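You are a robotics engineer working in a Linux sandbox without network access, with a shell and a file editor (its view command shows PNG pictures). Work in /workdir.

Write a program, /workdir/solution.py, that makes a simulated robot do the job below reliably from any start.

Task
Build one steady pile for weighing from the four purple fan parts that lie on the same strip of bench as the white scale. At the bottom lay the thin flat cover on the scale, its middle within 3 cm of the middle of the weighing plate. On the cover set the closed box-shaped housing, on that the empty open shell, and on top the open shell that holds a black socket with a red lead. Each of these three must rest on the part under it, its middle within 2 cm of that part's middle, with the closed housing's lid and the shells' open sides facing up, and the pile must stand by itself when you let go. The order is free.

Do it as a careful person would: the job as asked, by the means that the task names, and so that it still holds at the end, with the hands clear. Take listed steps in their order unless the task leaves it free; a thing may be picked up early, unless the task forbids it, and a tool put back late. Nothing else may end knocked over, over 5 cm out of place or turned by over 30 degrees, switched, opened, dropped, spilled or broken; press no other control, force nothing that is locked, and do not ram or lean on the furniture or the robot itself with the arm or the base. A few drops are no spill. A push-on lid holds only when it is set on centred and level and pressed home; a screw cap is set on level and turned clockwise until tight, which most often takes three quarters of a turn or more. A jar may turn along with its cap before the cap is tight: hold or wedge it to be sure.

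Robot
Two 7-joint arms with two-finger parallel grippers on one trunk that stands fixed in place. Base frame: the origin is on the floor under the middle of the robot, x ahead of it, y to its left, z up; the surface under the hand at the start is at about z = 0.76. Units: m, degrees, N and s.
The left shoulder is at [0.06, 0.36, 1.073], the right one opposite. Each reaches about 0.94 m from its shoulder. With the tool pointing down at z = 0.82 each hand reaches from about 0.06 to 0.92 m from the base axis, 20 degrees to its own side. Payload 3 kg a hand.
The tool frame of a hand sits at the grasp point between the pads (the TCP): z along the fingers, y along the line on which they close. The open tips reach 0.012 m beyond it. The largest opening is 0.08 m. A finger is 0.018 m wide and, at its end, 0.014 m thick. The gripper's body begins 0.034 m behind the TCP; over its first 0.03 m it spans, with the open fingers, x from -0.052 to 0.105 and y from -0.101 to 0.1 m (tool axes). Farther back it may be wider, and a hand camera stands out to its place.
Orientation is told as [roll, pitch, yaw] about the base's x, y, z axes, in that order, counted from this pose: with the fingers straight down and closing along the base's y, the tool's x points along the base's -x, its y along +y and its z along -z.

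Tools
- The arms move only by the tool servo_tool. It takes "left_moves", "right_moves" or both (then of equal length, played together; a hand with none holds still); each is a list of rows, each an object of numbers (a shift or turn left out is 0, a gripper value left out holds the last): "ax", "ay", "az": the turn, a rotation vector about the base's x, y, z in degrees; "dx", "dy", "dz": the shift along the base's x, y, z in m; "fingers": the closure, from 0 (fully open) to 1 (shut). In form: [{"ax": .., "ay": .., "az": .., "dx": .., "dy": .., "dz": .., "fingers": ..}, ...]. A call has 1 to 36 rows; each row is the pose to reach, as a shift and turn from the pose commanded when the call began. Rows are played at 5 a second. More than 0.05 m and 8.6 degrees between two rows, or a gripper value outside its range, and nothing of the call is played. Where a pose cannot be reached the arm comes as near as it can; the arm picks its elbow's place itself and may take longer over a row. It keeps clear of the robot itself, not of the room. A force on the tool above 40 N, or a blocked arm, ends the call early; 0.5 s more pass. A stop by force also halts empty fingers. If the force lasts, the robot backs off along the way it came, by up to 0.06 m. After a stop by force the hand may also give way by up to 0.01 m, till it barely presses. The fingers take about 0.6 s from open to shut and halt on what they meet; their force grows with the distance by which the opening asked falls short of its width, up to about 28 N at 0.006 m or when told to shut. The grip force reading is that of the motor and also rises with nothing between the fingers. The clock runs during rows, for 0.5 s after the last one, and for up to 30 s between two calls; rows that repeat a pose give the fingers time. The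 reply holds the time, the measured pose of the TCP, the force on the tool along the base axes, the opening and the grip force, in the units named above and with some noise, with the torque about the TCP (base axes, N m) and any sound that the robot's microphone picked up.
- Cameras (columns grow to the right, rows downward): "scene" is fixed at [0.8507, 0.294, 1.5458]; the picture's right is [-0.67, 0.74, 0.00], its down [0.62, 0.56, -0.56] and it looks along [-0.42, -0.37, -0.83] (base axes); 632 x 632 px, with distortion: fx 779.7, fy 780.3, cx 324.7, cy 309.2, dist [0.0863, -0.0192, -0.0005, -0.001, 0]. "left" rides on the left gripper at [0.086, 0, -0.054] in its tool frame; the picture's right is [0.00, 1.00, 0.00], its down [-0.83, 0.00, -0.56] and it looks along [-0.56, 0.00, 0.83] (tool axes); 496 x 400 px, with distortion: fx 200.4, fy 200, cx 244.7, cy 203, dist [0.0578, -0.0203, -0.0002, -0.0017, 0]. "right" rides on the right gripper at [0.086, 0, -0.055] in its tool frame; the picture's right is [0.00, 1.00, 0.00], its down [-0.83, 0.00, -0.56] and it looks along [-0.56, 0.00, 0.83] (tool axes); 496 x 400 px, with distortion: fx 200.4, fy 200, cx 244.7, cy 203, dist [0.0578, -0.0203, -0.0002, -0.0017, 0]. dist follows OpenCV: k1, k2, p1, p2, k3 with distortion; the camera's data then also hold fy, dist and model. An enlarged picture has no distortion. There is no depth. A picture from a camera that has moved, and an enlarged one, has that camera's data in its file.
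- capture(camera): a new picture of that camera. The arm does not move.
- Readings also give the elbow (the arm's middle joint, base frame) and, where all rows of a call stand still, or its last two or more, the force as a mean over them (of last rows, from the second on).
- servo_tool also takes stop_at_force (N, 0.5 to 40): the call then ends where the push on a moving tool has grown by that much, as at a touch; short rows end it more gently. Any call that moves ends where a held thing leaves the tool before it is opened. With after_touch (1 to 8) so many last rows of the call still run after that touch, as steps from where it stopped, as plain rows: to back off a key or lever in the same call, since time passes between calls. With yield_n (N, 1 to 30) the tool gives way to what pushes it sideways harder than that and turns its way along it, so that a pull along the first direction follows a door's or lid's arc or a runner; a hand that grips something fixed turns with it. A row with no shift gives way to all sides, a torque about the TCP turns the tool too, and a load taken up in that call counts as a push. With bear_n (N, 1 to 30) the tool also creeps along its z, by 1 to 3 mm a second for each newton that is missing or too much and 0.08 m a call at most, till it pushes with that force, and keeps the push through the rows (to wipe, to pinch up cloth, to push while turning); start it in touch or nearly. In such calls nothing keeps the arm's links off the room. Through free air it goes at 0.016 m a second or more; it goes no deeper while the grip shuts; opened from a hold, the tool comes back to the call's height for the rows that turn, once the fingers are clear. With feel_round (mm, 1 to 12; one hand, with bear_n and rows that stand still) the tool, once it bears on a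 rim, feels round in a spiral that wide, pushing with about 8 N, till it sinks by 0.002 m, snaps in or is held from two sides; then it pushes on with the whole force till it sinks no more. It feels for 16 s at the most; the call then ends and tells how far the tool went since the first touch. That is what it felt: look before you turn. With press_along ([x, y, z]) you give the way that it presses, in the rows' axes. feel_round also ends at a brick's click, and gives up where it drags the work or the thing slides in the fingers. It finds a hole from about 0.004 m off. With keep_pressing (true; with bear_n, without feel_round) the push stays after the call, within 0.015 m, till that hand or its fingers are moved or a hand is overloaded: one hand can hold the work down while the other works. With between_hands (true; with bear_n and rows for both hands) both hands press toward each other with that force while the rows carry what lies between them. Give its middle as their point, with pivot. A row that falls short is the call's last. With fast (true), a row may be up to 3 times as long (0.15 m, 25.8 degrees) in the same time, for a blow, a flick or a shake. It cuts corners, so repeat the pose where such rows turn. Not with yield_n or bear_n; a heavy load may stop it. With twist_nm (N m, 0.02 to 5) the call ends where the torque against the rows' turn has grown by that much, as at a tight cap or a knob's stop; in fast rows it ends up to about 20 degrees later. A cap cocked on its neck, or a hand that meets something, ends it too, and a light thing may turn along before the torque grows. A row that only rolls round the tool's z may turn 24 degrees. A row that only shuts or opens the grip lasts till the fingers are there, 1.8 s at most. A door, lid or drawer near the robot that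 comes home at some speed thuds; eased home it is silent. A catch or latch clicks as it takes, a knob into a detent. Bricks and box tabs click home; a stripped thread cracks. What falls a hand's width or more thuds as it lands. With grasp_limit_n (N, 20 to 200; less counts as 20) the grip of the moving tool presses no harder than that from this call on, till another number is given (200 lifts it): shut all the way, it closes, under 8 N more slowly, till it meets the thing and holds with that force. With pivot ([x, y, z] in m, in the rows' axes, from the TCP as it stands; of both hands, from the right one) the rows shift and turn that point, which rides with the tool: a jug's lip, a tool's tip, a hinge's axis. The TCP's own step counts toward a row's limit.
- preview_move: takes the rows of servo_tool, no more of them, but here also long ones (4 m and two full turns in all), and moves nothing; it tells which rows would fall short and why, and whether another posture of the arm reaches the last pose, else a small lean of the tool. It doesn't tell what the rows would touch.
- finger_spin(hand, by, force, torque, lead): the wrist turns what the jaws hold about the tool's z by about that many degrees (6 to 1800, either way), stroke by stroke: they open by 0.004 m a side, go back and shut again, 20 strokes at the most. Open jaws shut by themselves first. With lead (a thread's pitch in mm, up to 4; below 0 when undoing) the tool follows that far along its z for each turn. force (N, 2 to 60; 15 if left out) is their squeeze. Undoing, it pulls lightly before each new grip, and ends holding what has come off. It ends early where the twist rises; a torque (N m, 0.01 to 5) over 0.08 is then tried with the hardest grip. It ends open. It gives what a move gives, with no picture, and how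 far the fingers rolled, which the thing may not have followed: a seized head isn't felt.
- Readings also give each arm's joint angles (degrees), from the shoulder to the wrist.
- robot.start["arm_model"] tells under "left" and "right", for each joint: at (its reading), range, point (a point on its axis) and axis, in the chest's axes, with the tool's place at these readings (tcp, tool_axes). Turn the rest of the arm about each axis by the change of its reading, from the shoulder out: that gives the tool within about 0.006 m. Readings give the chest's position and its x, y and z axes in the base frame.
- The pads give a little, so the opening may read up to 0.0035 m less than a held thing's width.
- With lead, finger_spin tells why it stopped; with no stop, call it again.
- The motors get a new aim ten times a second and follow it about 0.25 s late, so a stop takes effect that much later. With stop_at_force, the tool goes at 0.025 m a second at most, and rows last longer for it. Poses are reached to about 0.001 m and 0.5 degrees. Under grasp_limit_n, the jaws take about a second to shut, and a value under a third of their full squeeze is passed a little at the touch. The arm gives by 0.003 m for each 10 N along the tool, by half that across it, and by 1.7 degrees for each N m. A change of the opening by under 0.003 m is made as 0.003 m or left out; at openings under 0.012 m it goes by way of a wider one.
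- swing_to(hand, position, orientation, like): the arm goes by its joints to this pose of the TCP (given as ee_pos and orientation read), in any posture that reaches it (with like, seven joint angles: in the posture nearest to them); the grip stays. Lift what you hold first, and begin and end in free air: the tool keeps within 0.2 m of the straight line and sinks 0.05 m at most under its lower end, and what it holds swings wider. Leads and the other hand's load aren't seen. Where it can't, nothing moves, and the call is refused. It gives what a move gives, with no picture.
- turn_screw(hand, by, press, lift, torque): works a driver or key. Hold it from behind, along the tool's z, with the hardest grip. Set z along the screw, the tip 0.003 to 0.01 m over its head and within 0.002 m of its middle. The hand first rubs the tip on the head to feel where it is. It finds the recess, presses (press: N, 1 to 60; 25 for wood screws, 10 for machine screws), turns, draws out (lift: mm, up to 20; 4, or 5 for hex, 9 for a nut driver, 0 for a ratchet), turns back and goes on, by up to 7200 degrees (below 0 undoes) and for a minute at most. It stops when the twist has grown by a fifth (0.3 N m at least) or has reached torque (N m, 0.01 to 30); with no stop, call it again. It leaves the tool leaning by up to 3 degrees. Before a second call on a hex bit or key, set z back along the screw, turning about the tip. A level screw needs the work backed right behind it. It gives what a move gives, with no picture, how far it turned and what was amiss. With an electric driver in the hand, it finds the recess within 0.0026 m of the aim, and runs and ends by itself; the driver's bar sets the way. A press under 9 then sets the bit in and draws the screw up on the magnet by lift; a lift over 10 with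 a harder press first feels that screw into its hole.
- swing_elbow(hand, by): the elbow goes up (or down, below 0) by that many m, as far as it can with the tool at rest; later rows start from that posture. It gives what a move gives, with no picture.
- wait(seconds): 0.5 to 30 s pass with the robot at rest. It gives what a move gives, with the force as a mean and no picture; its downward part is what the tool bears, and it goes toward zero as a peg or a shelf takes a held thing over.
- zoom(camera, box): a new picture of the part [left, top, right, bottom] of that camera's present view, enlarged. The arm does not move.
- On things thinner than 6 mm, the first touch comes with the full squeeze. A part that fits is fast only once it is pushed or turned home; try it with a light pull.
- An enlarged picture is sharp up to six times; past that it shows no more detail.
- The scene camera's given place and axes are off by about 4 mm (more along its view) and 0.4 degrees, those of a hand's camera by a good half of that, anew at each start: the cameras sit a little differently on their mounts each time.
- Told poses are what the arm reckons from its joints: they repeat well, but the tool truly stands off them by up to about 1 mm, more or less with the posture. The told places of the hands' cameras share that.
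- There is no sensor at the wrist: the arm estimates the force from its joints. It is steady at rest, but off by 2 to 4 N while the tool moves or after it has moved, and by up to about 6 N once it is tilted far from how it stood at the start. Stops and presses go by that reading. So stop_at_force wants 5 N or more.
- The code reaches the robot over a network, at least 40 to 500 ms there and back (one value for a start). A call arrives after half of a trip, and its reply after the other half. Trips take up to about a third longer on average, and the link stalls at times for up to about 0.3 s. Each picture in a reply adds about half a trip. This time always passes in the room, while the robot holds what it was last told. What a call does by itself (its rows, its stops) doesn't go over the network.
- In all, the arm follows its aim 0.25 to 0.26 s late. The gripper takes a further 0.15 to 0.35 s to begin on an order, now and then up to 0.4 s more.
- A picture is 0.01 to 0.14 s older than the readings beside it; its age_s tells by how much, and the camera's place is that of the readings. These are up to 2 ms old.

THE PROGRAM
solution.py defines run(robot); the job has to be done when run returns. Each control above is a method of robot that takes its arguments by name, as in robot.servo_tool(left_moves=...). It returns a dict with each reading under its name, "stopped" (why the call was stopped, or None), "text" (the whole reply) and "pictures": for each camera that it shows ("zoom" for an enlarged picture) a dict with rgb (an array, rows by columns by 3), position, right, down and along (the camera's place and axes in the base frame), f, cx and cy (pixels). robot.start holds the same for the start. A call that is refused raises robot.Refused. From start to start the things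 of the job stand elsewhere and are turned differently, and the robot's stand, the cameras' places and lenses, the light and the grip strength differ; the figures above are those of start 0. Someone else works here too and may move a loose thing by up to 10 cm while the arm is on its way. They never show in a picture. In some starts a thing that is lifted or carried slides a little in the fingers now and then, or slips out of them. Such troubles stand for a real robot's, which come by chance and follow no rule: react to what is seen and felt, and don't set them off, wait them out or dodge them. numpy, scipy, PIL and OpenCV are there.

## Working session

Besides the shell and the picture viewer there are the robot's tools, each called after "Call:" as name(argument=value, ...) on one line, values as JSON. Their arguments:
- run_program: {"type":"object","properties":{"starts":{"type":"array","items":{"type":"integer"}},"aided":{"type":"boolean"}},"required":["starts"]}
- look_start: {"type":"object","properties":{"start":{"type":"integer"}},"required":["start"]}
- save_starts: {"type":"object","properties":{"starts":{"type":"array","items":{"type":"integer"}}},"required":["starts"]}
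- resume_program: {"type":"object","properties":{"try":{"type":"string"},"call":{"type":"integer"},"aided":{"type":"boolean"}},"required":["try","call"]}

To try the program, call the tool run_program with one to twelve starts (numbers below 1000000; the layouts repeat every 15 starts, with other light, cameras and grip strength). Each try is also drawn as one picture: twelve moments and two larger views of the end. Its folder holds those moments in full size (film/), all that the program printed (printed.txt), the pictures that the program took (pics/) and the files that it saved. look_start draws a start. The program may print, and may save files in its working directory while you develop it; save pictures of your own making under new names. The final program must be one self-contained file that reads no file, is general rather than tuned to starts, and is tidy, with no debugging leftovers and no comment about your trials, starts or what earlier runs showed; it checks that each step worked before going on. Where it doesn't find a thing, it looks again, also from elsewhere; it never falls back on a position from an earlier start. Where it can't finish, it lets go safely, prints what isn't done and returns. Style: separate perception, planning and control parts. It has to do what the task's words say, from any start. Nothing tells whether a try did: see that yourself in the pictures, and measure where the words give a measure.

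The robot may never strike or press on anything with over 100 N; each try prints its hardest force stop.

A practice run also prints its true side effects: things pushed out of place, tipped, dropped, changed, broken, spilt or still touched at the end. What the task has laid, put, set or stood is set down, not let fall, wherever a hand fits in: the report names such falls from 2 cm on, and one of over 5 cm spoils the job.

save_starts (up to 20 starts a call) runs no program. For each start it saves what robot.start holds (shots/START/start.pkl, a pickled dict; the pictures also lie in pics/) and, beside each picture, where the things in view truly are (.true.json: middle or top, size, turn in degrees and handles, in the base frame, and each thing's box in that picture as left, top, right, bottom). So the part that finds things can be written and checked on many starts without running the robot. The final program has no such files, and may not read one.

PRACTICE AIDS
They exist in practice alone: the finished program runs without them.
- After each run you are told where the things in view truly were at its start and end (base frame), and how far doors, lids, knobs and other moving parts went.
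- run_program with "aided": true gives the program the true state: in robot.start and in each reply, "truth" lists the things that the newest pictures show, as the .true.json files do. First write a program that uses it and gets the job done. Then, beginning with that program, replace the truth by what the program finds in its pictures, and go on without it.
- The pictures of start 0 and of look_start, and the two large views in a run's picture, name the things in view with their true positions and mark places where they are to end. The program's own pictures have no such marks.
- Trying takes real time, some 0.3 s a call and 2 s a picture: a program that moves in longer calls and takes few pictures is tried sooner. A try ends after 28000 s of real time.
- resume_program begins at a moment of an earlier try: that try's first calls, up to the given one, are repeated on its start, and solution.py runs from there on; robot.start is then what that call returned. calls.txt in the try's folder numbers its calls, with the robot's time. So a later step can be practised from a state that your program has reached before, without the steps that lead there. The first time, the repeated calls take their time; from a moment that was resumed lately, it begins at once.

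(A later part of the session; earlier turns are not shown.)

```bash
cd /workdir; cat src/a_shapes.py src/b_vision.py src/c_bench.py
```

```text
"""Pile the four purple fan parts on the scale: cover, housing, empty shell, wired shell.

The file has four sections: geometry, perception, planning and control. The robot works in
rounds: it surveys the bench with both hand cameras, plans one step from what it sees, and
carries that step out. A part that was shifted or dropped is thus simply found again.
"""
from contextlib import suppress
from dataclasses import dataclass, field, replace

import cv2
import numpy as np
from scipy import ndimage, stats
from scipy.spatial import cKDTree
from scipy.spatial.transform import Rotation

# ======================================================================================
# Geometry: poses and the shapes of the parts, the scale and the gripper (metres, degrees)
# ======================================================================================

MM = 0.001
UP = np.array([0.0, 0.0, 1.0])
BENCH_Z = 0.76
SCALE_SIZE = np.array([0.22, 0.17, 0.018])      # x points toward the display
PLATE_MIDDLE = np.array([-0.018, 0.0, 0.009])   # from the middle of the scale's body
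SCALE_BUTTON = np.array([0.087, 0.055, 0.01])
RAIL_WIDTH, RAIL_HEIGHT = 0.032, 0.027          # the rail between the strip and the belt
STRIP_WIDTH = 0.31
TIP = 0.012                                     # the finger tips reach this far past the TCP
WIDEST_GAP = 0.08
TOOL_DOWN = np.diag([-1.0, 1.0, -1.0])


def turn(axis, degrees):
    return Rotation.from_rotvec(np.asarray(axis, float) * degrees, degrees=True).as_matrix()


def unit(vector):
    return vector / np.linalg.norm(vector)


def wrap(degrees, period=360.0):
    return (degrees + period / 2) % period - period / 2


@dataclass
class Pose:
    """Axes (as columns) and origin of a thing. A part's x runs toward its prongs, its z
    toward its lid or open side, and its origin is the middle of its bounding box."""
    R: np.ndarray
    t: np.ndarray

    def __matmul__(self, other):
        return Pose(self.R @ other.R, self.R @ other.t + self.t)

    def inverse(self):
        return Pose(self.R.T, -self.R.T @ self.t)

    def world(self, points):
        return np.asarray(points) @ self.R.T + self.t

    def local(self, points):
        return (np.asarray(points) - self.t) @ self.R

    def shifted(self, by):
        return Pose(self.R, self.t + by)

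    def at_height(self, z):
        return Pose(self.R, np.array([self.t[0], self.t[1], z]))

    def angle_to(self, other):
        return np.degrees(Rotation.from_matrix(other.R @ self.R.T).magnitude())

    @property
    def yaw(self):
        return np.degrees(np.arctan2(self.R[1, 0], self.R[0, 0]))

    @property
    def tilt(self):
        return np.degrees(np.arccos(np.clip(self.R[2, 2], -1, 1)))

    @property
    def is_standing(self):
        return abs(self.tilt - 90) < 45


def level_pose(position, yaw):
    return Pose(turn(UP, yaw), np.array(position, float))


def aligned(pose, direction):
    """The nearest pose in which one of a thing's axes lies along a direction."""
    shares = direction @ pose.R
    axis = np.abs(shares).argmax()
    swing = Rotation.align_vectors([direction], [pose.R[:, axis] * np.sign(shares[axis])])[0]
    return Pose(swing.as_matrix() @ pose.R, pose.t)


def tool_pose(position, yaw, pitch=0.0):
    """A hand whose fingers close along a level line. At yaw 0 its camera is on the robot's
    side; at pitch 0 it points straight down, and at pitch 90 straight ahead."""
    return Pose(turn(UP, yaw) @ turn((0, 1, 0), -pitch) @ TOOL_DOWN, np.array(position, float))


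def tool_angles(tool):
    """The yaw and the pitch that tool_pose takes."""
    return np.degrees([np.arctan2(-tool.R[0, 1], tool.R[1, 1]),
                       np.arctan2(-tool.R[2, 0], -tool.R[2, 2])])


def upright(tool):
    return tool_pose(tool.t, tool_angles(tool)[0])


def corners(low, high):
    return np.array([[x, y, z] for x in (low[0], high[0]) for y in (low[1], high[1])
                     for z in (low[2], high[2])], float)


def lattice(low, high, spacing=0.005):
    """Points that fill a box."""
    axes = [np.linspace(a, b, int(np.ceil((b - a) / spacing)) + 1) for a, b in zip(low, high)]
    return np.stack(np.meshgrid(*axes), axis=-1).reshape(-1, 3)


class Shape:
    """The outside of a part as three convex pieces: its body and its two sides, which run
    out into the prongs. Points are given in mm for y > 0, with z from the foot."""

    def __init__(self, size, body, side):
        self.size = np.array(size) * MM
        self.height = self.size[2]
        mirror, foot = np.array([1, -1, 1]), np.array([0, 0, size[2] / 2])
        body, side = (np.array(body) - foot) * MM, (np.array(side) - foot) * MM
        self.pieces = [np.vstack([body, body * mirror]), side, side * mirror]
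        self.points = np.vstack(self.pieces)
        self.filling = lattice(-self.size / 2, self.size / 2)


def rounded_prong(y, radius, inset=0.0):
    """The half circle in which a shell's side ends."""
    angles = np.radians(np.linspace(-90, 90, 7))
    return [(39 + (radius - inset) * np.cos(a), y, radius + (radius - inset) * np.sin(a))
            for a in angles]


def lid_points(z):
    body = [(-52, 22, z), (-52, 21, z + 3), (-50, 18, z + 6), (19, 18, z + 6), (19, 22, z)]
    side = [(x, y, z + h) for x in (-50, 41) for y, h in ((22, 0), (21.3, 3), (18, 6), (13, 6))]
    return body, side + [(50, y, z + h) for y, h in ((22, 0), (21, 2.5), (13, 3.5), (13, 0))]


SHELL_BODY = [(-52.5, 19, 27), (-52.5, 19, 2.5), (-50, 19, 0), (-51, 21.3, 27), (-51, 21.3, 2),
              (15, 20, 27), (29, 12, 11), (29, 12, 0)]
SHELL_SIDE = ([(-49.5, 22, 27), (-49.5, 22, 2.5), (-49.5, 19.5, 0), (-49.5, 20, 27),
               (39, 20, 27), (39, 19.5, 0), (39, 11.3, 0), (20, 11.3, 18), (50.5, 11.3, 19),
               (52.5, 11.3, 13.5), (50.5, 11.3, 6.8), (45.8, 11.3, 1.8)]
              + rounded_prong(22, 13.5, 0.5))
SHELL = Shape((105, 44, 27), SHELL_BODY, SHELL_SIDE)
COVER = Shape((102, 44, 6), *(np.add(points, (1, 0, 0)) for points in lid_points(0)))
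HOUSING = Shape((105, 44, 33), SHELL_BODY + lid_points(27)[0], SHELL_SIDE + lid_points(27)[1])

ORDER = ("cover", "housing", "empty shell", "wired shell")
SHAPES = dict(zip(ORDER, (COVER, HOUSING, SHELL, SHELL)))


def foot_z(shape, pose):
    return pose.world(shape.points)[:, 2].min()


def top_z(shape, pose):
    return pose.world(shape.points)[:, 2].max()


def laid_flat(shape, pose, z):
    """The nearest pose in which a face of a part lies on a level surface at this height."""
    pose = aligned(pose, UP)
    return pose.shifted(UP * (z - foot_z(shape, pose)))


def gripper_outline(gap):
    """Convex pieces, in the tool's axes, that hide things from the hand's own camera."""
    half = gap / 2
    pad = corners((-0.010, half - MM, -0.009), (0.010, half + 0.015, TIP + MM))
    link = np.vstack([corners((-0.010, half + 0.003, -0.009), (0.010, half + 0.016, 0.003)),
                      corners((-0.014, half + 0.016, -0.036), (0.014, half + 0.042, -0.03))])
    body = corners((-0.035, -0.1, -0.05), (0.03, 0.1, -0.036))
    mirror = np.array([1, -1, 1])
    return [pad, link, pad * mirror, link * mirror, body]


@dataclass
class Scene:
    """What is known of the bench: the scale, the rail, and the parts by name."""
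    scale: Pose
    rail: Pose
    parts: dict = field(default_factory=dict)
    free_places: list = field(default_factory=list)     # where parts have lain on the bench

    @property
    def plate(self):
        return self.scale.world(PLATE_MIDDLE)

    @property
    def missing(self):
        return [name for name in ORDER if name not in self.parts]

    def solids(self, without=None):
        return [(SHAPES[name], pose) for name, pose in self.parts.items() if name != without]

    def on_strip(self, points, margin=0.0):
        across = -self.rail.local(points)[..., 0]
        return (across > margin) & (across < STRIP_WIDTH - margin)

    def ground_z(self, point):
        on_scale = (np.abs(self.scale.local(point)[:2]) < SCALE_SIZE[:2] / 2).all()
        return self.plate[2] if on_scale else BENCH_Z

    def resting_z(self, point):
        """The height of whatever a thing at this place would lie on."""
        tops = [top_z(shape, pose) for shape, pose in self.solids()
                if (np.abs(pose.local(point)[:2]) < shape.size[:2] / 2).all()]
        return max([self.ground_z(point), *tops])

    def is_near_plate(self, point):
        return np.linalg.norm((point - self.plate)[:2]) < 0.14

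    def lies_on(self, upper, lower):
        """Whether one part is partly above another."""
        top, bottom = (self.parts[name].world(SHAPES[name].filling) for name in (upper, lower))
        distance, nearest = cKDTree(bottom[:, :2]).query(top[:, :2])
        over = distance < 0.003
        return over.mean() > 0.05 and top[over, 2].mean() > bottom[nearest[over], 2].mean() + 0.01

    def above(self, name):
        return [other for other in self.parts if other != name and self.lies_on(other, name)]


# ======================================================================================
# Perception: colour evidence, silhouette fits, the scale and the rail
# ======================================================================================

PURPLE = np.array([0.075, 0.18])    # log(R/G), log(B/G) of the parts against the grey bench


def chroma(rgb):
    return np.log((rgb[..., [0, 2]] + 3.0) / (rgb[..., [1]] + 3.0))


def white_point(picture):
    """The camera's colour cast: the commonest tint of the bright pixels of a wide view."""
    rgb = cv2.blur(picture["rgb"].astype(np.float32), (3, 3))
    green = rgb[..., 1]
    bright = (green > np.percentile(green, 55)) & (rgb.max(axis=2) < 245)
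    return np.median(chroma(rgb[bright]), axis=0)


class View:
    """One picture without distortion. Its evidence is +1 where a pixel is purple, -1 where
    it is not, and 0 where glare, a grazing angle or the gripper leaves that open."""

    def __init__(self, picture, white, hiding):
        self.eye = np.array(picture["position"], float)
        self.axes = np.array([picture["right"], picture["down"], picture["along"]], float)
        self.f = picture["f"]
        self.centre = np.array([picture["cx"], picture["cy"]], float)
        rgb, self.seen = self._undistorted(picture)
        self.seen &= ~self.mask(hiding)
        self.grey = rgb.mean(axis=2)
        self.tint = chroma(cv2.GaussianBlur(rgb, (0, 0), 0.8)) - white.astype(np.float32)
        self.evidence = self._evidence()

    def _undistorted(self, picture):
        rgb = picture["rgb"].astype(np.float32)
        self.shape = rgb.shape[:2]
        given = np.array([[self.f, 0, self.centre[0]],
                          [0, picture.get("fy", self.f), self.centre[1]], [0, 0, 1]])
        wanted = given.copy()
        wanted[1, 1] = self.f
        dist = np.array(picture.get("dist", np.zeros(5)), float)
        u, v = cv2.initUndistortRectifyMap(given, dist, None, wanted, self.shape[::-1],
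                                           cv2.CV_32FC1)
        seen = (u > 1) & (v > 1) & (u < self.shape[1] - 2) & (v < self.shape[0] - 2)
        return cv2.remap(rgb, u, v, cv2.INTER_LINEAR, borderMode=cv2.BORDER_REPLICATE), seen

    def _evidence(self):
        grey = cv2.GaussianBlur(self.grey, (0, 0), 0.8)
        tint = self.tint * (grey / (grey + 8))[..., None]
        along = tint @ (PURPLE / PURPLE.dot(PURPLE))
        across = tint @ (np.array([PURPLE[1], -PURPLE[0]]) / PURPLE.dot(PURPLE))
        purple = along - 1.5 * np.maximum(np.abs(across) - 0.35, 0)
        evidence = np.clip((purple - 0.45) / 0.25, -1, 1)
        usual = np.percentile(grey[self.seen], 80)
        glare = np.clip((grey - min(1.12 * usual, 215)) / 25, 0, 1)
        dark = np.clip((30 - grey) / 15, 0, 1)
        v, u = np.indices(self.shape)
        rays = np.dstack([u - self.centre[0], v - self.centre[1], np.full(self.shape, self.f)])
        downward = -rays @ self.axes[:, 2] / np.linalg.norm(rays, axis=2)
        steep = np.clip((downward - 0.48) / 0.08, 0, 1)
        evidence *= np.where(evidence < 0, (1 - glare) * steep, 1) * (1 - 0.8 * dark) * self.seen
        return evidence.astype(np.float32)

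    def correct(self, mount_error):
        self.eye = self.eye + mount_error @ self.axes

    def in_camera(self, points):
        return (np.asarray(points) - self.eye) @ self.axes.T

    def project(self, points):
        q = self.in_camera(points)
        return self.centre + self.f * q[..., :2] / np.maximum(q[..., 2:], 0.005)

    def pixel_size(self, point):
        return max(self.in_camera(point)[2], 0.02) / self.f

    def sample(self, image, uv):
        uv = np.asarray(uv, np.float32)
        return cv2.remap(image.astype(np.float32, copy=False), uv[..., 0], uv[..., 1],
                         cv2.INTER_LINEAR, borderMode=cv2.BORDER_CONSTANT)

    def mask(self, pieces):
        """The pixels covered by convex pieces that are given by their corner points."""
        mask = np.zeros(self.shape, np.uint8)
        for points in pieces:
            uv = np.clip(self.project(points), -5000, 5000)
            hull = cv2.convexHull(np.round(uv * 16).astype(np.int32))
            cv2.fillConvexPoly(mask, hull, 1, cv2.LINE_8, 4)
        return mask.astype(bool)


def pieces_of(parts):
    return [pose.world(piece) for shape, pose in parts for piece in shape.pieces]


def outline(view, part, others):
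    """Points on the outline of a part where no other part lies before or behind it: their
    places in the room, their pixels and their outward normals in the picture."""
    hulls = []
    for points in pieces_of([part, *others]):
        uv = view.project(points)
        ring = cv2.convexHull(uv.astype(np.float32), returnPoints=False)[:, 0]
        edge = np.roll(uv[ring], -1, axis=0) - uv[ring]
        length = np.linalg.norm(edge, axis=1) + 1e-9
        normal = np.stack([edge[:, 1], -edge[:, 0]], axis=1) / length[:, None]
        hulls.append((points[ring], normal, (normal * uv[ring]).sum(axis=1)))
    places, normals = [], []
    for ring, normal, _ in hulls[:len(part[0].pieces)]:
        closed = np.vstack([ring, ring[:1]])
        run = np.r_[0, np.cumsum(np.linalg.norm(np.diff(closed, axis=0), axis=1))]
        steps = np.arange(MM, run[-1], 2.5 * MM)
        places.append(np.stack([np.interp(steps, run, c) for c in closed.T], axis=1))
        normals.append(normal[np.searchsorted(run, steps) - 1])
    places, normals = np.vstack(places), np.vstack(normals)
    uv = view.project(places)
    beyond = uv + normals * (MM / view.pixel_size(part[1].t))
    free = view.in_camera(places)[:, 2] > 0.02
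    for _, normal, limit in hulls:
        free &= (beyond @ normal.T > limit).any(axis=1)
    return places[free], uv[free], normals[free]


def find_edges(view, uv, normals, reach):
    """Along each normal, the distance in pixels to where purple ends, and how clear that is."""
    steps = np.linspace(-reach, reach, 21)
    profile = view.sample(view.evidence, uv[:, None] + steps[None, :, None] * normals[:, None])
    total = np.cumsum(profile, axis=1) - profile / 2
    best = total.max(axis=1)
    clarity = np.clip(np.minimum(best - total[:, 0], best - total[:, -1]) / 2.5, 0, 1)
    odds = np.exp(3 * (total - best[:, None]))
    odds /= odds.sum(axis=1, keepdims=True)
    distance = odds @ steps
    return distance, clarity, odds @ steps ** 2 - distance ** 2


# How far a fit may move a part: shifts (m) along, and turns (degrees) about, x, y and z.
RESTING = (0.03, 0.03, 0.00005, 0.02, 0.02, 30)
LEVEL = (0.03, 0.03, 0.003, 0.02, 0.02, 30)
TUMBLED = (0.03, 0.03, 0.02, 30, 30, 30)


def fit(views, shape, start, others, spread, reach=0.015):
    """Move a part from its start pose until its outline lies on the purple edges."""
    prior = np.diag(np.r_[spread[:3], np.radians(spread[3:])] ** -2.0)
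    pose = start
    for stage in np.maximum(reach * 0.8 ** np.arange(12), 0.004):
        matrix = prior + np.diag(np.repeat([stage, 20 * stage], 3) ** -2.0)
        back = Rotation.from_matrix(start.R @ pose.R.T).as_rotvec()
        pull = prior @ np.r_[start.t - pose.t, back]
        for view in views:
            places, uv, normals = outline(view, (shape, pose), others)
            if len(uv) == 0:
                continue
            pixel = view.pixel_size(pose.t)
            span = max(stage / pixel, 3.0)
            distance, clarity, blur = find_edges(view, uv, normals, span)
            weight = 0.15 * clarity / (0.3 + (0.4 * MM / pixel) ** 2 + blur)
            weight /= 1 + (2.5 * distance / span) ** 2
            slant = -(normals * (uv - view.centre)).sum(axis=1) / view.f
            shift = np.c_[normals, slant] @ view.axes * view.f / view.in_camera(places)[:, 2:]
            rows = np.c_[shift, np.cross(places - pose.t, shift)]
            matrix += rows.T @ (rows * weight[:, None])
            pull += rows.T @ (weight * distance)
        step = np.linalg.solve(matrix, pull)
        pose = Pose(Rotation.from_rotvec(step[3:]).as_matrix() @ pose.R, pose.t + step[:3])
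    return pose


def agreement(views, part, others, all_known):
    """The share of a part's visible outline that lies on a purple edge. The short ends count
    more than the long sides, which agree even when the part has shifted lengthwise. Purple
    beyond the outline speaks against the part only when all the other parts are known."""
    hits = visible = 3
    for view in views:
        _, uv, normals = outline(view, part, others)
        if len(uv) == 0:
            continue
        margin = max(4 * MM / view.pixel_size(part[1].t), 2.0) * normals
        inner, outer = view.sample(view.evidence, np.stack([uv - margin, uv + margin]))
        lengthwise = np.subtract(*view.project(part[1].world([(0.01, 0, 0), (-0.01, 0, 0)])))
        weight = 1 + 3 * (normals @ unit(lengthwise)) ** 2
        good = (inner > 0) & (outer < 0)
        hits += weight[good].sum()
        visible += weight[good | (inner < -0.85) | (all_known & (outer > 0.3))].sum()
    return hits / visible


def explained_area(views, part, others):
    """The purple that only this part accounts for, less what it claims wrongly (m2 a view)."""
    areas = [view.evidence[view.mask(pieces_of([part])) & ~view.mask(pieces_of(others))].sum()
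             * view.pixel_size(part[1].t) ** 2 for view in views]
    return float(np.mean(areas))


WORKSPACE_MIDDLE = np.array([0.6, 0.0])
CELL = 0.0025
GRID = np.stack(np.meshgrid(np.arange(0.25, 1.0, CELL), np.arange(-0.8, 0.8, CELL),
                            indexing="ij"), axis=-1)


def from_above(view, image, z):
    """A picture's values laid onto the level grid at height z; 0 where it shows nothing."""
    points = np.dstack([GRID, np.full(GRID.shape[:2], z)])
    return view.sample(image, view.project(points))


def best_rectangle(image, length, width, step):
    """The rectangle of this size that holds the highest sum: that sum, its middle, its yaw."""
    side = int(np.hypot(*image.shape))
    box = (round(width / CELL / 2) * 2 + 1, round(length / CELL / 2) * 2 + 1)
    best = (-np.inf, None, None)
    for yaw in np.arange(-90, 90, step):
        spin = turn(UP, -yaw)[:2, :2]
        warp = np.c_[spin, np.array(image.shape[::-1]) / 2 - spin @ [side / 2, side / 2]]
        turned = cv2.warpAffine(image.astype(np.float32), warp, (side, side),
                                flags=cv2.INTER_LINEAR | cv2.WARP_INVERSE_MAP)
        _, total, _, pixel = cv2.minMaxLoc(cv2.boxFilter(turned, -1, box, normalize=False))
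        if total > best[0]:
            best = (total, GRID[0, 0] + (warp @ [*pixel, 1])[::-1] * CELL, yaw)
    return best


def cells_near(point, radius):
    return np.linalg.norm(GRID - point[:2], axis=2) < radius


def find_scale(views, scene):
    """The scale is a bright rectangle in its own shadow; the black button marks its front.
    It is sought where both hands reach, and later where it could have been pushed."""
    top = BENCH_Z + SCALE_SIZE[2]
    parts = scene.solids() if scene else []
    allowed = cells_near(scene.scale.t, 0.25) if scene else cells_near(WORKSPACE_MIDDLE, 0.38)
    slopes, counts = np.zeros((2, *GRID.shape[:2])), np.zeros(GRID.shape[:2])
    for view in views:
        shade = cv2.GaussianBlur(np.log(from_above(view, view.grey, top) + 10), (0, 0), 0.8)
        seen = from_above(view, view.seen & ~view.mask(pieces_of(parts)), top)
        seen = ndimage.minimum_filter(seen, 7) > 0.99
        slope = np.array(np.gradient(shade))
        slopes += slope / (np.linalg.norm(slope, axis=0) + 0.03) * seen
        counts += seen
    slopes /= np.maximum(counts, 1)
    inflow = -np.gradient(slopes[0], axis=0) - np.gradient(slopes[1], axis=1)
    total, middle, yaw = best_rectangle(inflow * allowed, *SCALE_SIZE[:2], step=2.5)
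    strength = total * CELL / (2 * SCALE_SIZE[:2].sum())
    poses = [level_pose([*middle, top - SCALE_SIZE[2] / 2], wrap(yaw + end)) for end in (0, 180)]
    darkness = [max(button_darkness(view, pose) for view in views) for pose in poses]
    if DEBUG: print('   scale', round(strength,2), [round(float(d),2) for d in darkness])
    if strength < 0.35 or max(darkness) < 0.07:
        return None
    return poses[int(np.argmax(darkness))]


def button_darkness(view, scale):
    x, y = np.mgrid[-20:21, -20:21] * MM
    uv = view.project(scale.world(np.dstack([x, y, 0 * x]) + SCALE_BUTTON))
    grey, seen = view.sample(view.grey, uv), view.sample(view.seen, uv) > 0.99
    button, around = (np.hypot(x, y) < 10 * MM) & seen, (np.hypot(x, y) > 14 * MM) & seen
    if min(button.sum(), around.sum()) < 150:
        return 0.0
    return 1 - np.percentile(grey[button], 25) / np.median(grey[around])


def find_rail(views):
    """The foot of the rail that bounds the strip, found from the near edge of the green belt.
    Its x points from the strip toward the belt."""
    edge = []
    for view in views:
        green = from_above(view, (view.tint.max(axis=2) < -0.25) & view.seen, BENCH_Z + RAIL_HEIGHT)
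        seen = from_above(view, view.seen, BENCH_Z + RAIL_HEIGHT) > 0.99
        belt = ndimage.binary_opening(green > 0.5, np.ones((9, 5)))
        first, columns = belt.argmax(axis=0), np.arange(belt.shape[1])
        good = belt.any(axis=0) & seen[np.maximum(first - 5, 0), columns]
        edge.append(GRID[first[good], columns[good]])
    edge = np.vstack(edge)
    if len(edge) < 60:
        return None
    slope, x = stats.siegelslopes(edge[:, 0], edge[:, 1])
    return level_pose([x - RAIL_WIDTH, 0, BENCH_Z], -np.degrees(np.arctan(slope)))
```

```bash
cd /workdir; cat src/d_parts.py; cat dev.py; cat t10.py; cat mk.sh mkfinal.sh db.sh ed.py
```

```text
LEAST_AGREEMENT = 0.7
LEAST_PURPLE = 0.0008       # m2; a smaller patch is not worth a closer look
FACES = [turn((1, 0, 0), roll) for roll in (0, 180, 90, -90)] + [turn((0, 1, 0), -90)]


def confirm(views, scene, name, expected):
    """The refined pose of a part that is about where it is expected, or else None."""
    shape, others = SHAPES[name], scene.solids(without=name)
    pose = fit(views, shape, expected, others, LEVEL)
    share = agreement(views, (shape, pose), others, len(others) == len(ORDER) - 1)
    if DEBUG: print(f'   confirm {name} {share:.2f}', np.round((pose.t - expected.t) * 1000))
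    return pose.at_height(expected.t[2]) if share > LEAST_AGREEMENT else None


def has_tipped(views, scene, name):
    """Whether a part looks clearly more tilted, higher or lower than it was thought to lie."""
    shape, pose, others = SHAPES[name], scene.parts[name], scene.solids(without=name)
    free = fit(views, shape, pose, others, TUMBLED, reach=0.008)
    before, after = (agreement(views, (shape, each), others, True) for each in (pose, free))
    lean = np.degrees(np.linalg.norm(free.R[:, 2] - pose.R[:, 2]))
    if DEBUG: print(f'   tipped {name} {lean:.1f} {(free.t[2] - pose.t[2]) * 1000:.1f} {before:.2f} {after:.2f}')
    return (lean > 6 or abs(free.t[2] - pose.t[2]) > 0.007) and after > before + 0.02


def follow(views, scene, scale):
    """Keep in the scene the parts that the views confirm, and those that these lie on. A part
    under another has either stayed or slid along with it, whichever the views favour."""
    on_scale = [name for name, pose in scene.parts.items() if scene.ground_z(pose.t) > BENCH_Z]
    if np.linalg.norm(scale.t - scene.scale.t) > 0.015:
        for name in on_scale:
            scene.parts[name] = scale @ scene.scale.inverse() @ scene.parts[name]
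    scene.scale = scale
    old = replace(scene, parts=dict(scene.parts))
    for name, pose in sorted(old.parts.items(), key=lambda item: -item[1].t[2]):
        above = [other for other in old.above(name) if other in scene.parts]
        if above:
            upper = min(above, key=lambda other: old.parts[other].t[2])
            slid = scene.parts[upper] @ old.parts[upper].inverse() @ pose
            hiding = [(SHAPES[other], scene.parts[other]) for other in above]
            scene.parts[name] = max(
                pose, slid, key=lambda each: explained_area(views, (SHAPES[name], each), hiding))
            continue
        scene.parts[name] = confirm(views, scene, name, pose)
        if scene.parts[name] is None or (name in on_scale and not scene.missing
                                         and has_tipped(views, scene, name)):
            del scene.parts[name]


def infer_hidden_cover(scene):
    """The cover may be hidden under a level part, which then lies that much higher."""
    for shape, pose in scene.solids():
        ground = scene.ground_z(pose.t)
        if pose.tilt < 4 and abs(foot_z(shape, pose) - ground - COVER.height) < 0.003:
            scene.parts["cover"] = laid_flat(COVER, pose, ground)


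def stray_purple(views, scene, allowed):
    """The place and direction of the largest patch of purple on the strip that no known part
    accounts for, or None. `allowed` tells in which cells of the grid to search."""
    cells = np.dstack([GRID, np.zeros(GRID.shape[:2])])
    allowed = allowed & scene.on_strip(cells, -0.02)
    over_scale = cells_near(scene.plate, 0.15)
    known = pieces_of(scene.solids())
    clear = [view.seen & ~ndimage.binary_dilation(view.mask(known), iterations=3) for view in views]
    best, most = None, LEAST_PURPLE
    for height in (0.003, 0.016, 0.03, 0.045, 0.07, 0.095):
        z = BENCH_Z + height
        total = sum(from_above(view, view.evidence * open_, z) for view, open_ in zip(views, clear))
        count = sum(from_above(view, view.seen, z) for view in views)
        purple = np.maximum(total / np.maximum(count, 1), -0.3) * allowed
        area, middle, yaw = best_rectangle(purple * (over_scale | (height < 0.02)), 0.095, 0.04, 15)
        if area * CELL ** 2 > most:
            best, most = level_pose([*middle, z], yaw), area * CELL ** 2
    return best


def candidate_poses(views, scene, shape, patch):
    """A shape fitted to a purple patch from each face that it may rest on. Fits that end in
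    the air or in the bench are left out."""
    others, points = scene.solids(), lattice(-shape.size / 2, shape.size / 2, 0.012)
    for face in FACES[:2] if shape is COVER else FACES:
        for yaw in range(0, 360, 90 if face is FACES[-1] else 180):
            start = Pose(turn(UP, patch.yaw + yaw) @ face, patch.t)
            start = laid_flat(shape, start, scene.resting_z(patch.t))
            start = fit(views, shape, start, others, RESTING, reach=0.025)
            pose = fit(views, shape, start, others, TUMBLED)
            flat = laid_flat(shape, pose, scene.resting_z(pose.t))
            if flat.angle_to(pose) < 4 and abs(flat.t[2] - pose.t[2]) < 0.003:
                pose = fit(views, shape, flat, others, RESTING, reach=0.005)
            air = min(point[2] - scene.resting_z(point) for point in pose.world(points))
            if air < 0.01 and foot_z(shape, pose) > BENCH_Z - 0.007:
                yield pose


def face_kind(views, shape, pose, sign):
    """What a box's upper (sign 1) or lower (-1) face shows: "open" with its screw posts, a
    "lid" with its deep notch, or a "plain" bottom. None if no view shows that face."""
    x, y = np.mgrid[-46:30, -16:17] * MM
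    points = pose.world(np.dstack([x, y, np.full(x.shape, sign * shape.height / 2)]))
    roughness, notch = [], []
    for view in views:
        if sign * pose.R[:, 2] @ unit(view.eye - pose.t) > 0.35:
            shade = np.log(view.sample(view.grey, view.project(points)) + 5)
            slope = np.abs(np.gradient(cv2.GaussianBlur(shade, (0, 0), 0.8), axis=0))
            roughness.append(np.percentile(slope[x < 12 * MM], 97))
            inner, outer = (np.median(shade[(abs(x - at) < 3.5 * MM) & (abs(y) < 10 * MM)])
                            for at in (12 * MM, 25 * MM))
            notch.append(inner - outer)
    if not roughness:
        return None
    if DEBUG > 1: print('      face', sign, np.round(roughness, 3), np.round(notch, 2))
    return "open" if np.median(roughness) > 0.045 else "lid" if max(notch) > 0.4 else "plain"


def shows_red(views, part, others):
    """Whether a red lead is seen within a part."""
    areas = []
    for view in views:
        inside = view.mask(pieces_of([part])) & ~view.mask(pieces_of(others)) & view.seen
        red = (view.tint[..., 0] > 0.35) & (view.tint[..., 0] - view.tint[..., 1] > 0.2)
        areas.append((red & inside).sum() * view.pixel_size(part[1].t) ** 2)
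    if DEBUG > 1: print('      red', np.round(np.array(areas) / MM ** 2))
    return max(areas) > 15 * MM ** 2


def mismatches(views, name, pose, others):
    """In how many points the looks of a fitted part differ from those of the named part."""
    shape = SHAPES[name]
    if shape is COVER:
        return 0
    top, bottom = (face_kind(views, shape, pose, sign) for sign in (1, -1))
    wanted_top = "lid" if shape is HOUSING else "open"
    count = (top not in (None, wanted_top)) + (bottom not in (None, "plain"))
    if "open" in (top, bottom):
        count += shows_red(views, (shape, pose), others) != (name == "wired shell")
    return count


def identify(views, scene, spot):
    """Which missing part lies at a spot, and how: its name and pose, or twice None. It may also
    be a bare cover from close by, since a part that knocked it away can hide that it is gone."""
    patch = stray_purple(views, scene, cells_near(spot, 0.1))
    if patch is None:
        return None, None
    others, doubts = scene.solids(), dict.fromkeys(scene.missing, 0)
    cover = scene.parts.get("cover")
    if cover and np.linalg.norm(cover.t - patch.t) < 0.15 and not scene.above("cover"):
        doubts["cover"] = 1
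    options = []
    for shape in dict.fromkeys(SHAPES[name] for name in doubts):
        for pose in candidate_poses(views, scene, shape, patch):
            area = explained_area(views, (shape, pose), others)
            options += [(area * 0.88 ** (doubt + mismatches(views, name, pose, others)), name, pose)
                        for name, doubt in doubts.items() if SHAPES[name] is shape]
    if DEBUG: print('   identify', [(n, round(float(s) * 1e4, 1), round(p.tilt), round(p.yaw)) for s, n, p in sorted(options, key=lambda o: -o[0])[:4]])
    return max(options, key=lambda option: option[0], default=(0, None, None))[1:]


def mount_error(views, part, others):
    """How far one camera sits from its told place, in its own axes, judged by how its views
    from different sides disagree about where a resting part is."""
    shape, pose = part
    shifts = [fit([view], shape, pose, others, LEVEL, reach=0.008).t - pose.t for view in views]
    matrix = np.vstack([np.c_[np.eye(3)[:, :2], -view.axes.T] for view in views])
    return np.linalg.lstsq(matrix, np.concatenate(shifts), rcond=None)[0][2:]
import pickle,glob,numpy as np,cv2,sys,types
S=types.ModuleType('S'); sys.modules['S']=S; S.DEBUG=False
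exec(compile(''.join(open(f).read() for f in sorted(glob.glob('src/*.py'))),'all.py','exec'),S.__dict__)
open('all.py','w').write(''.join(open(f).read() for f in sorted(glob.glob('src/*.py'))))
from sheet import sheet,label
np.set_printoptions(precision=1,suppress=True,linewidth=160)
TN={'cover':'fan cover','housing':'closed fan shell','empty shell':'fan shell','wired shell':'wired fan shell'}
def tool(read,h): return S.Pose(S.Rotation.from_euler('xyz',read[h+'_orientation'],degrees=True).as_matrix()@S.TOOL_DOWN,np.array(read[h+'_ee_pos']))
def mkview(e,W):
    h=e['hand']; T=tool(e['read'],h)
    return S.View(e['pic'],W[h],[T.world(p) for p in S.gripper_outline(e['read'][h+'_finger_gap'])])
def tpose(e,n):
    t=e['truth'][TN[n]]; c=np.array(t['centre'],float); c[2]=t['foot_top_z'][0]+S.SHAPES[n].height/2
    return S.level_pose(c,t['yaw'])
def draw(v,parts,ev=False,k=1):
    g=np.clip(v.grey*1.2,0,255); im=np.dstack([g,g,g])
    if ev:
        im*=0.7; im[...,0]+=70*np.maximum(v.evidence,0); im[...,2]+=70*np.maximum(v.evidence,0); im[...,1]+=70*(1-np.abs(v.evidence))
    im=np.clip(im,0,255).astype('u1')
    im=cv2.resize(im,None,fx=k,fy=k)
    if parts:
      for _,uv,_ in [S.outline(v,p,[q for q in parts if q is not p]) for p in parts]:
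        for p in uv: cv2.circle(im,tuple(np.round((p+0.5)*k-0.5).astype(int).tolist()),1,(255,255,0),-1)
    return im
def load(run):
    L=pickle.load(open(run+'/log.pkl','rb')); W={e['hand']:S.white_point(e['pic']) for e in L[:2]}
    return L,W
def startviews(n):
    s=pickle.load(open(f'shots/{n}/start.pkl','rb'))
    return [mkview(dict(hand=h,read=s,pic=s['pictures'][h]),{h:S.white_point(s['pictures'][h])}) for h in('left','right')],s
def starttruth(n):
    import json; T={}
    for f in glob.glob(f'shots/{n}/pics/*.true.json'):
        j=json.load(open(f)); j=j if isinstance(j,list) else j['things']
        for t in j:
            if t['name']=='fan cover' and t['centre'][2]>0.78: continue
            T[t['name']]=t
    return T
def log(run): return pickle.load(open('runs/'+run+'/log.pkl','rb'))
def lv(e):
    v=mkview(e,{e['hand']:e['white']}); v.correct(e.get('mount',np.zeros(3))); return v
def lscene(e):
    s=e['scene']; return S.Scene(S.Pose(*s['scale']),S.Pose(*s['rail']),{n:S.Pose(*p) for n,p in s['parts'].items()})
def tdict(e):
    T={}; th=e['truth']; cl=[t for t in th if t['name']=='closed fan shell']
    for t in th:
        n=t['name']
        if n=='fan cover' and cl and np.linalg.norm(np.array(t['centre'])-cl[0]['centre'])<0.0185 and t['centre'][2]>cl[0]['centre'][2]: continue
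        T[n]=t
    return T
def tp(e,n): return tpose(dict(truth=tdict(e)),n)
from dev import *
import time
L=log('024_start22')
views=[lv(L[i]) for i in (29,30,31)]; sc=lscene(L[31]); S.DEBUG=1
print({n:p.t*1000 for n,p in sc.parts.items()})
n,p=S.identify(views,sc,np.array([0.62,0.06,0.78])); print(n,p.t*1000,p.tilt,S.confirm(views,sc,n,p) is not None)
L=log('024_start16')
e=[e for e in L if e['tag'].startswith('check/approach/slide')][0]; sc=lscene(e)
t=time.time(); s=S.plan_drag(sc,'cover'); print(s.grasp.tool.t*1000,s.shift*1000,time.time()-t)
print(S.parking_pose(sc,'empty shell').t*1000)
e=[e for e in L if e['tag'].startswith('check/approach/pick')][1]; sc=lscene(e)
t=time.time(); s=S.plan_drag(sc,'cover'); print(s.grasp.tool.t*1000,s.shift*1000,time.time()-t)
L=log('023_start107')
e=[e for e in L if e['tag'].startswith('check/approach/slide')][0]; sc=lscene(e)
t=time.time(); s=S.plan_drag(sc,'cover'); print(s.grasp.tool.t*1000,s.shift*1000,time.time()-t)
# flat cover against the scale's side
sc.parts['cover']=S.level_pose([0.62,0.06,0.763],0); print(S.plan_grasp(sc,'cover',sc.parts['cover']))
s=S.plan_drag(sc,'cover'); print(s and (s.grasp.tool.t*1000,s.shift*1000))
#!/bin/bash
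# dev build: mk.sh [extra file]
( cat src/*.py; echo; echo "DEBUG=True"; [ -n "$1" ] && cat $1; cat dev_run.py ) > solution.py
python -c "import ast;ast.parse(open('solution.py').read())"
#!/bin/bash
cat src/*.py | grep -v '^ *if DEBUG' | python -c "
import sys,re
s=re.sub(r'\n{4,}','\n\n\n',sys.stdin.read()); open('solution.py','w').write(s.rstrip()+'\n')"
python -c "import ast;ast.parse(open('solution.py').read())"
#!/bin/bash
cat runs/$1/dbg.txt | cut -c1-${3:-170} | grep -v "scale 0" | grep -v "confirm.* 0.9\|confirm.* 1.0" | sed -n "/Carry cover/,\$p" | tail -${2:-40}
def sub(f,*pairs):
    f='/workdir/src/'+f; s=open(f).read()
    for a,b in pairs:
        assert s.count(a)==1,(f,s.count(a),a); s=s.replace(a,b)
    open(f,'w').write(s)
def cut(f,a,b,new=''):
    f='/workdir/src/'+f; s=open(f).read(); i=s.index(a); j=len(s) if b is None else s.index(b,i)
    open(f,'w').write(s[:i]+new+s[j:])
```

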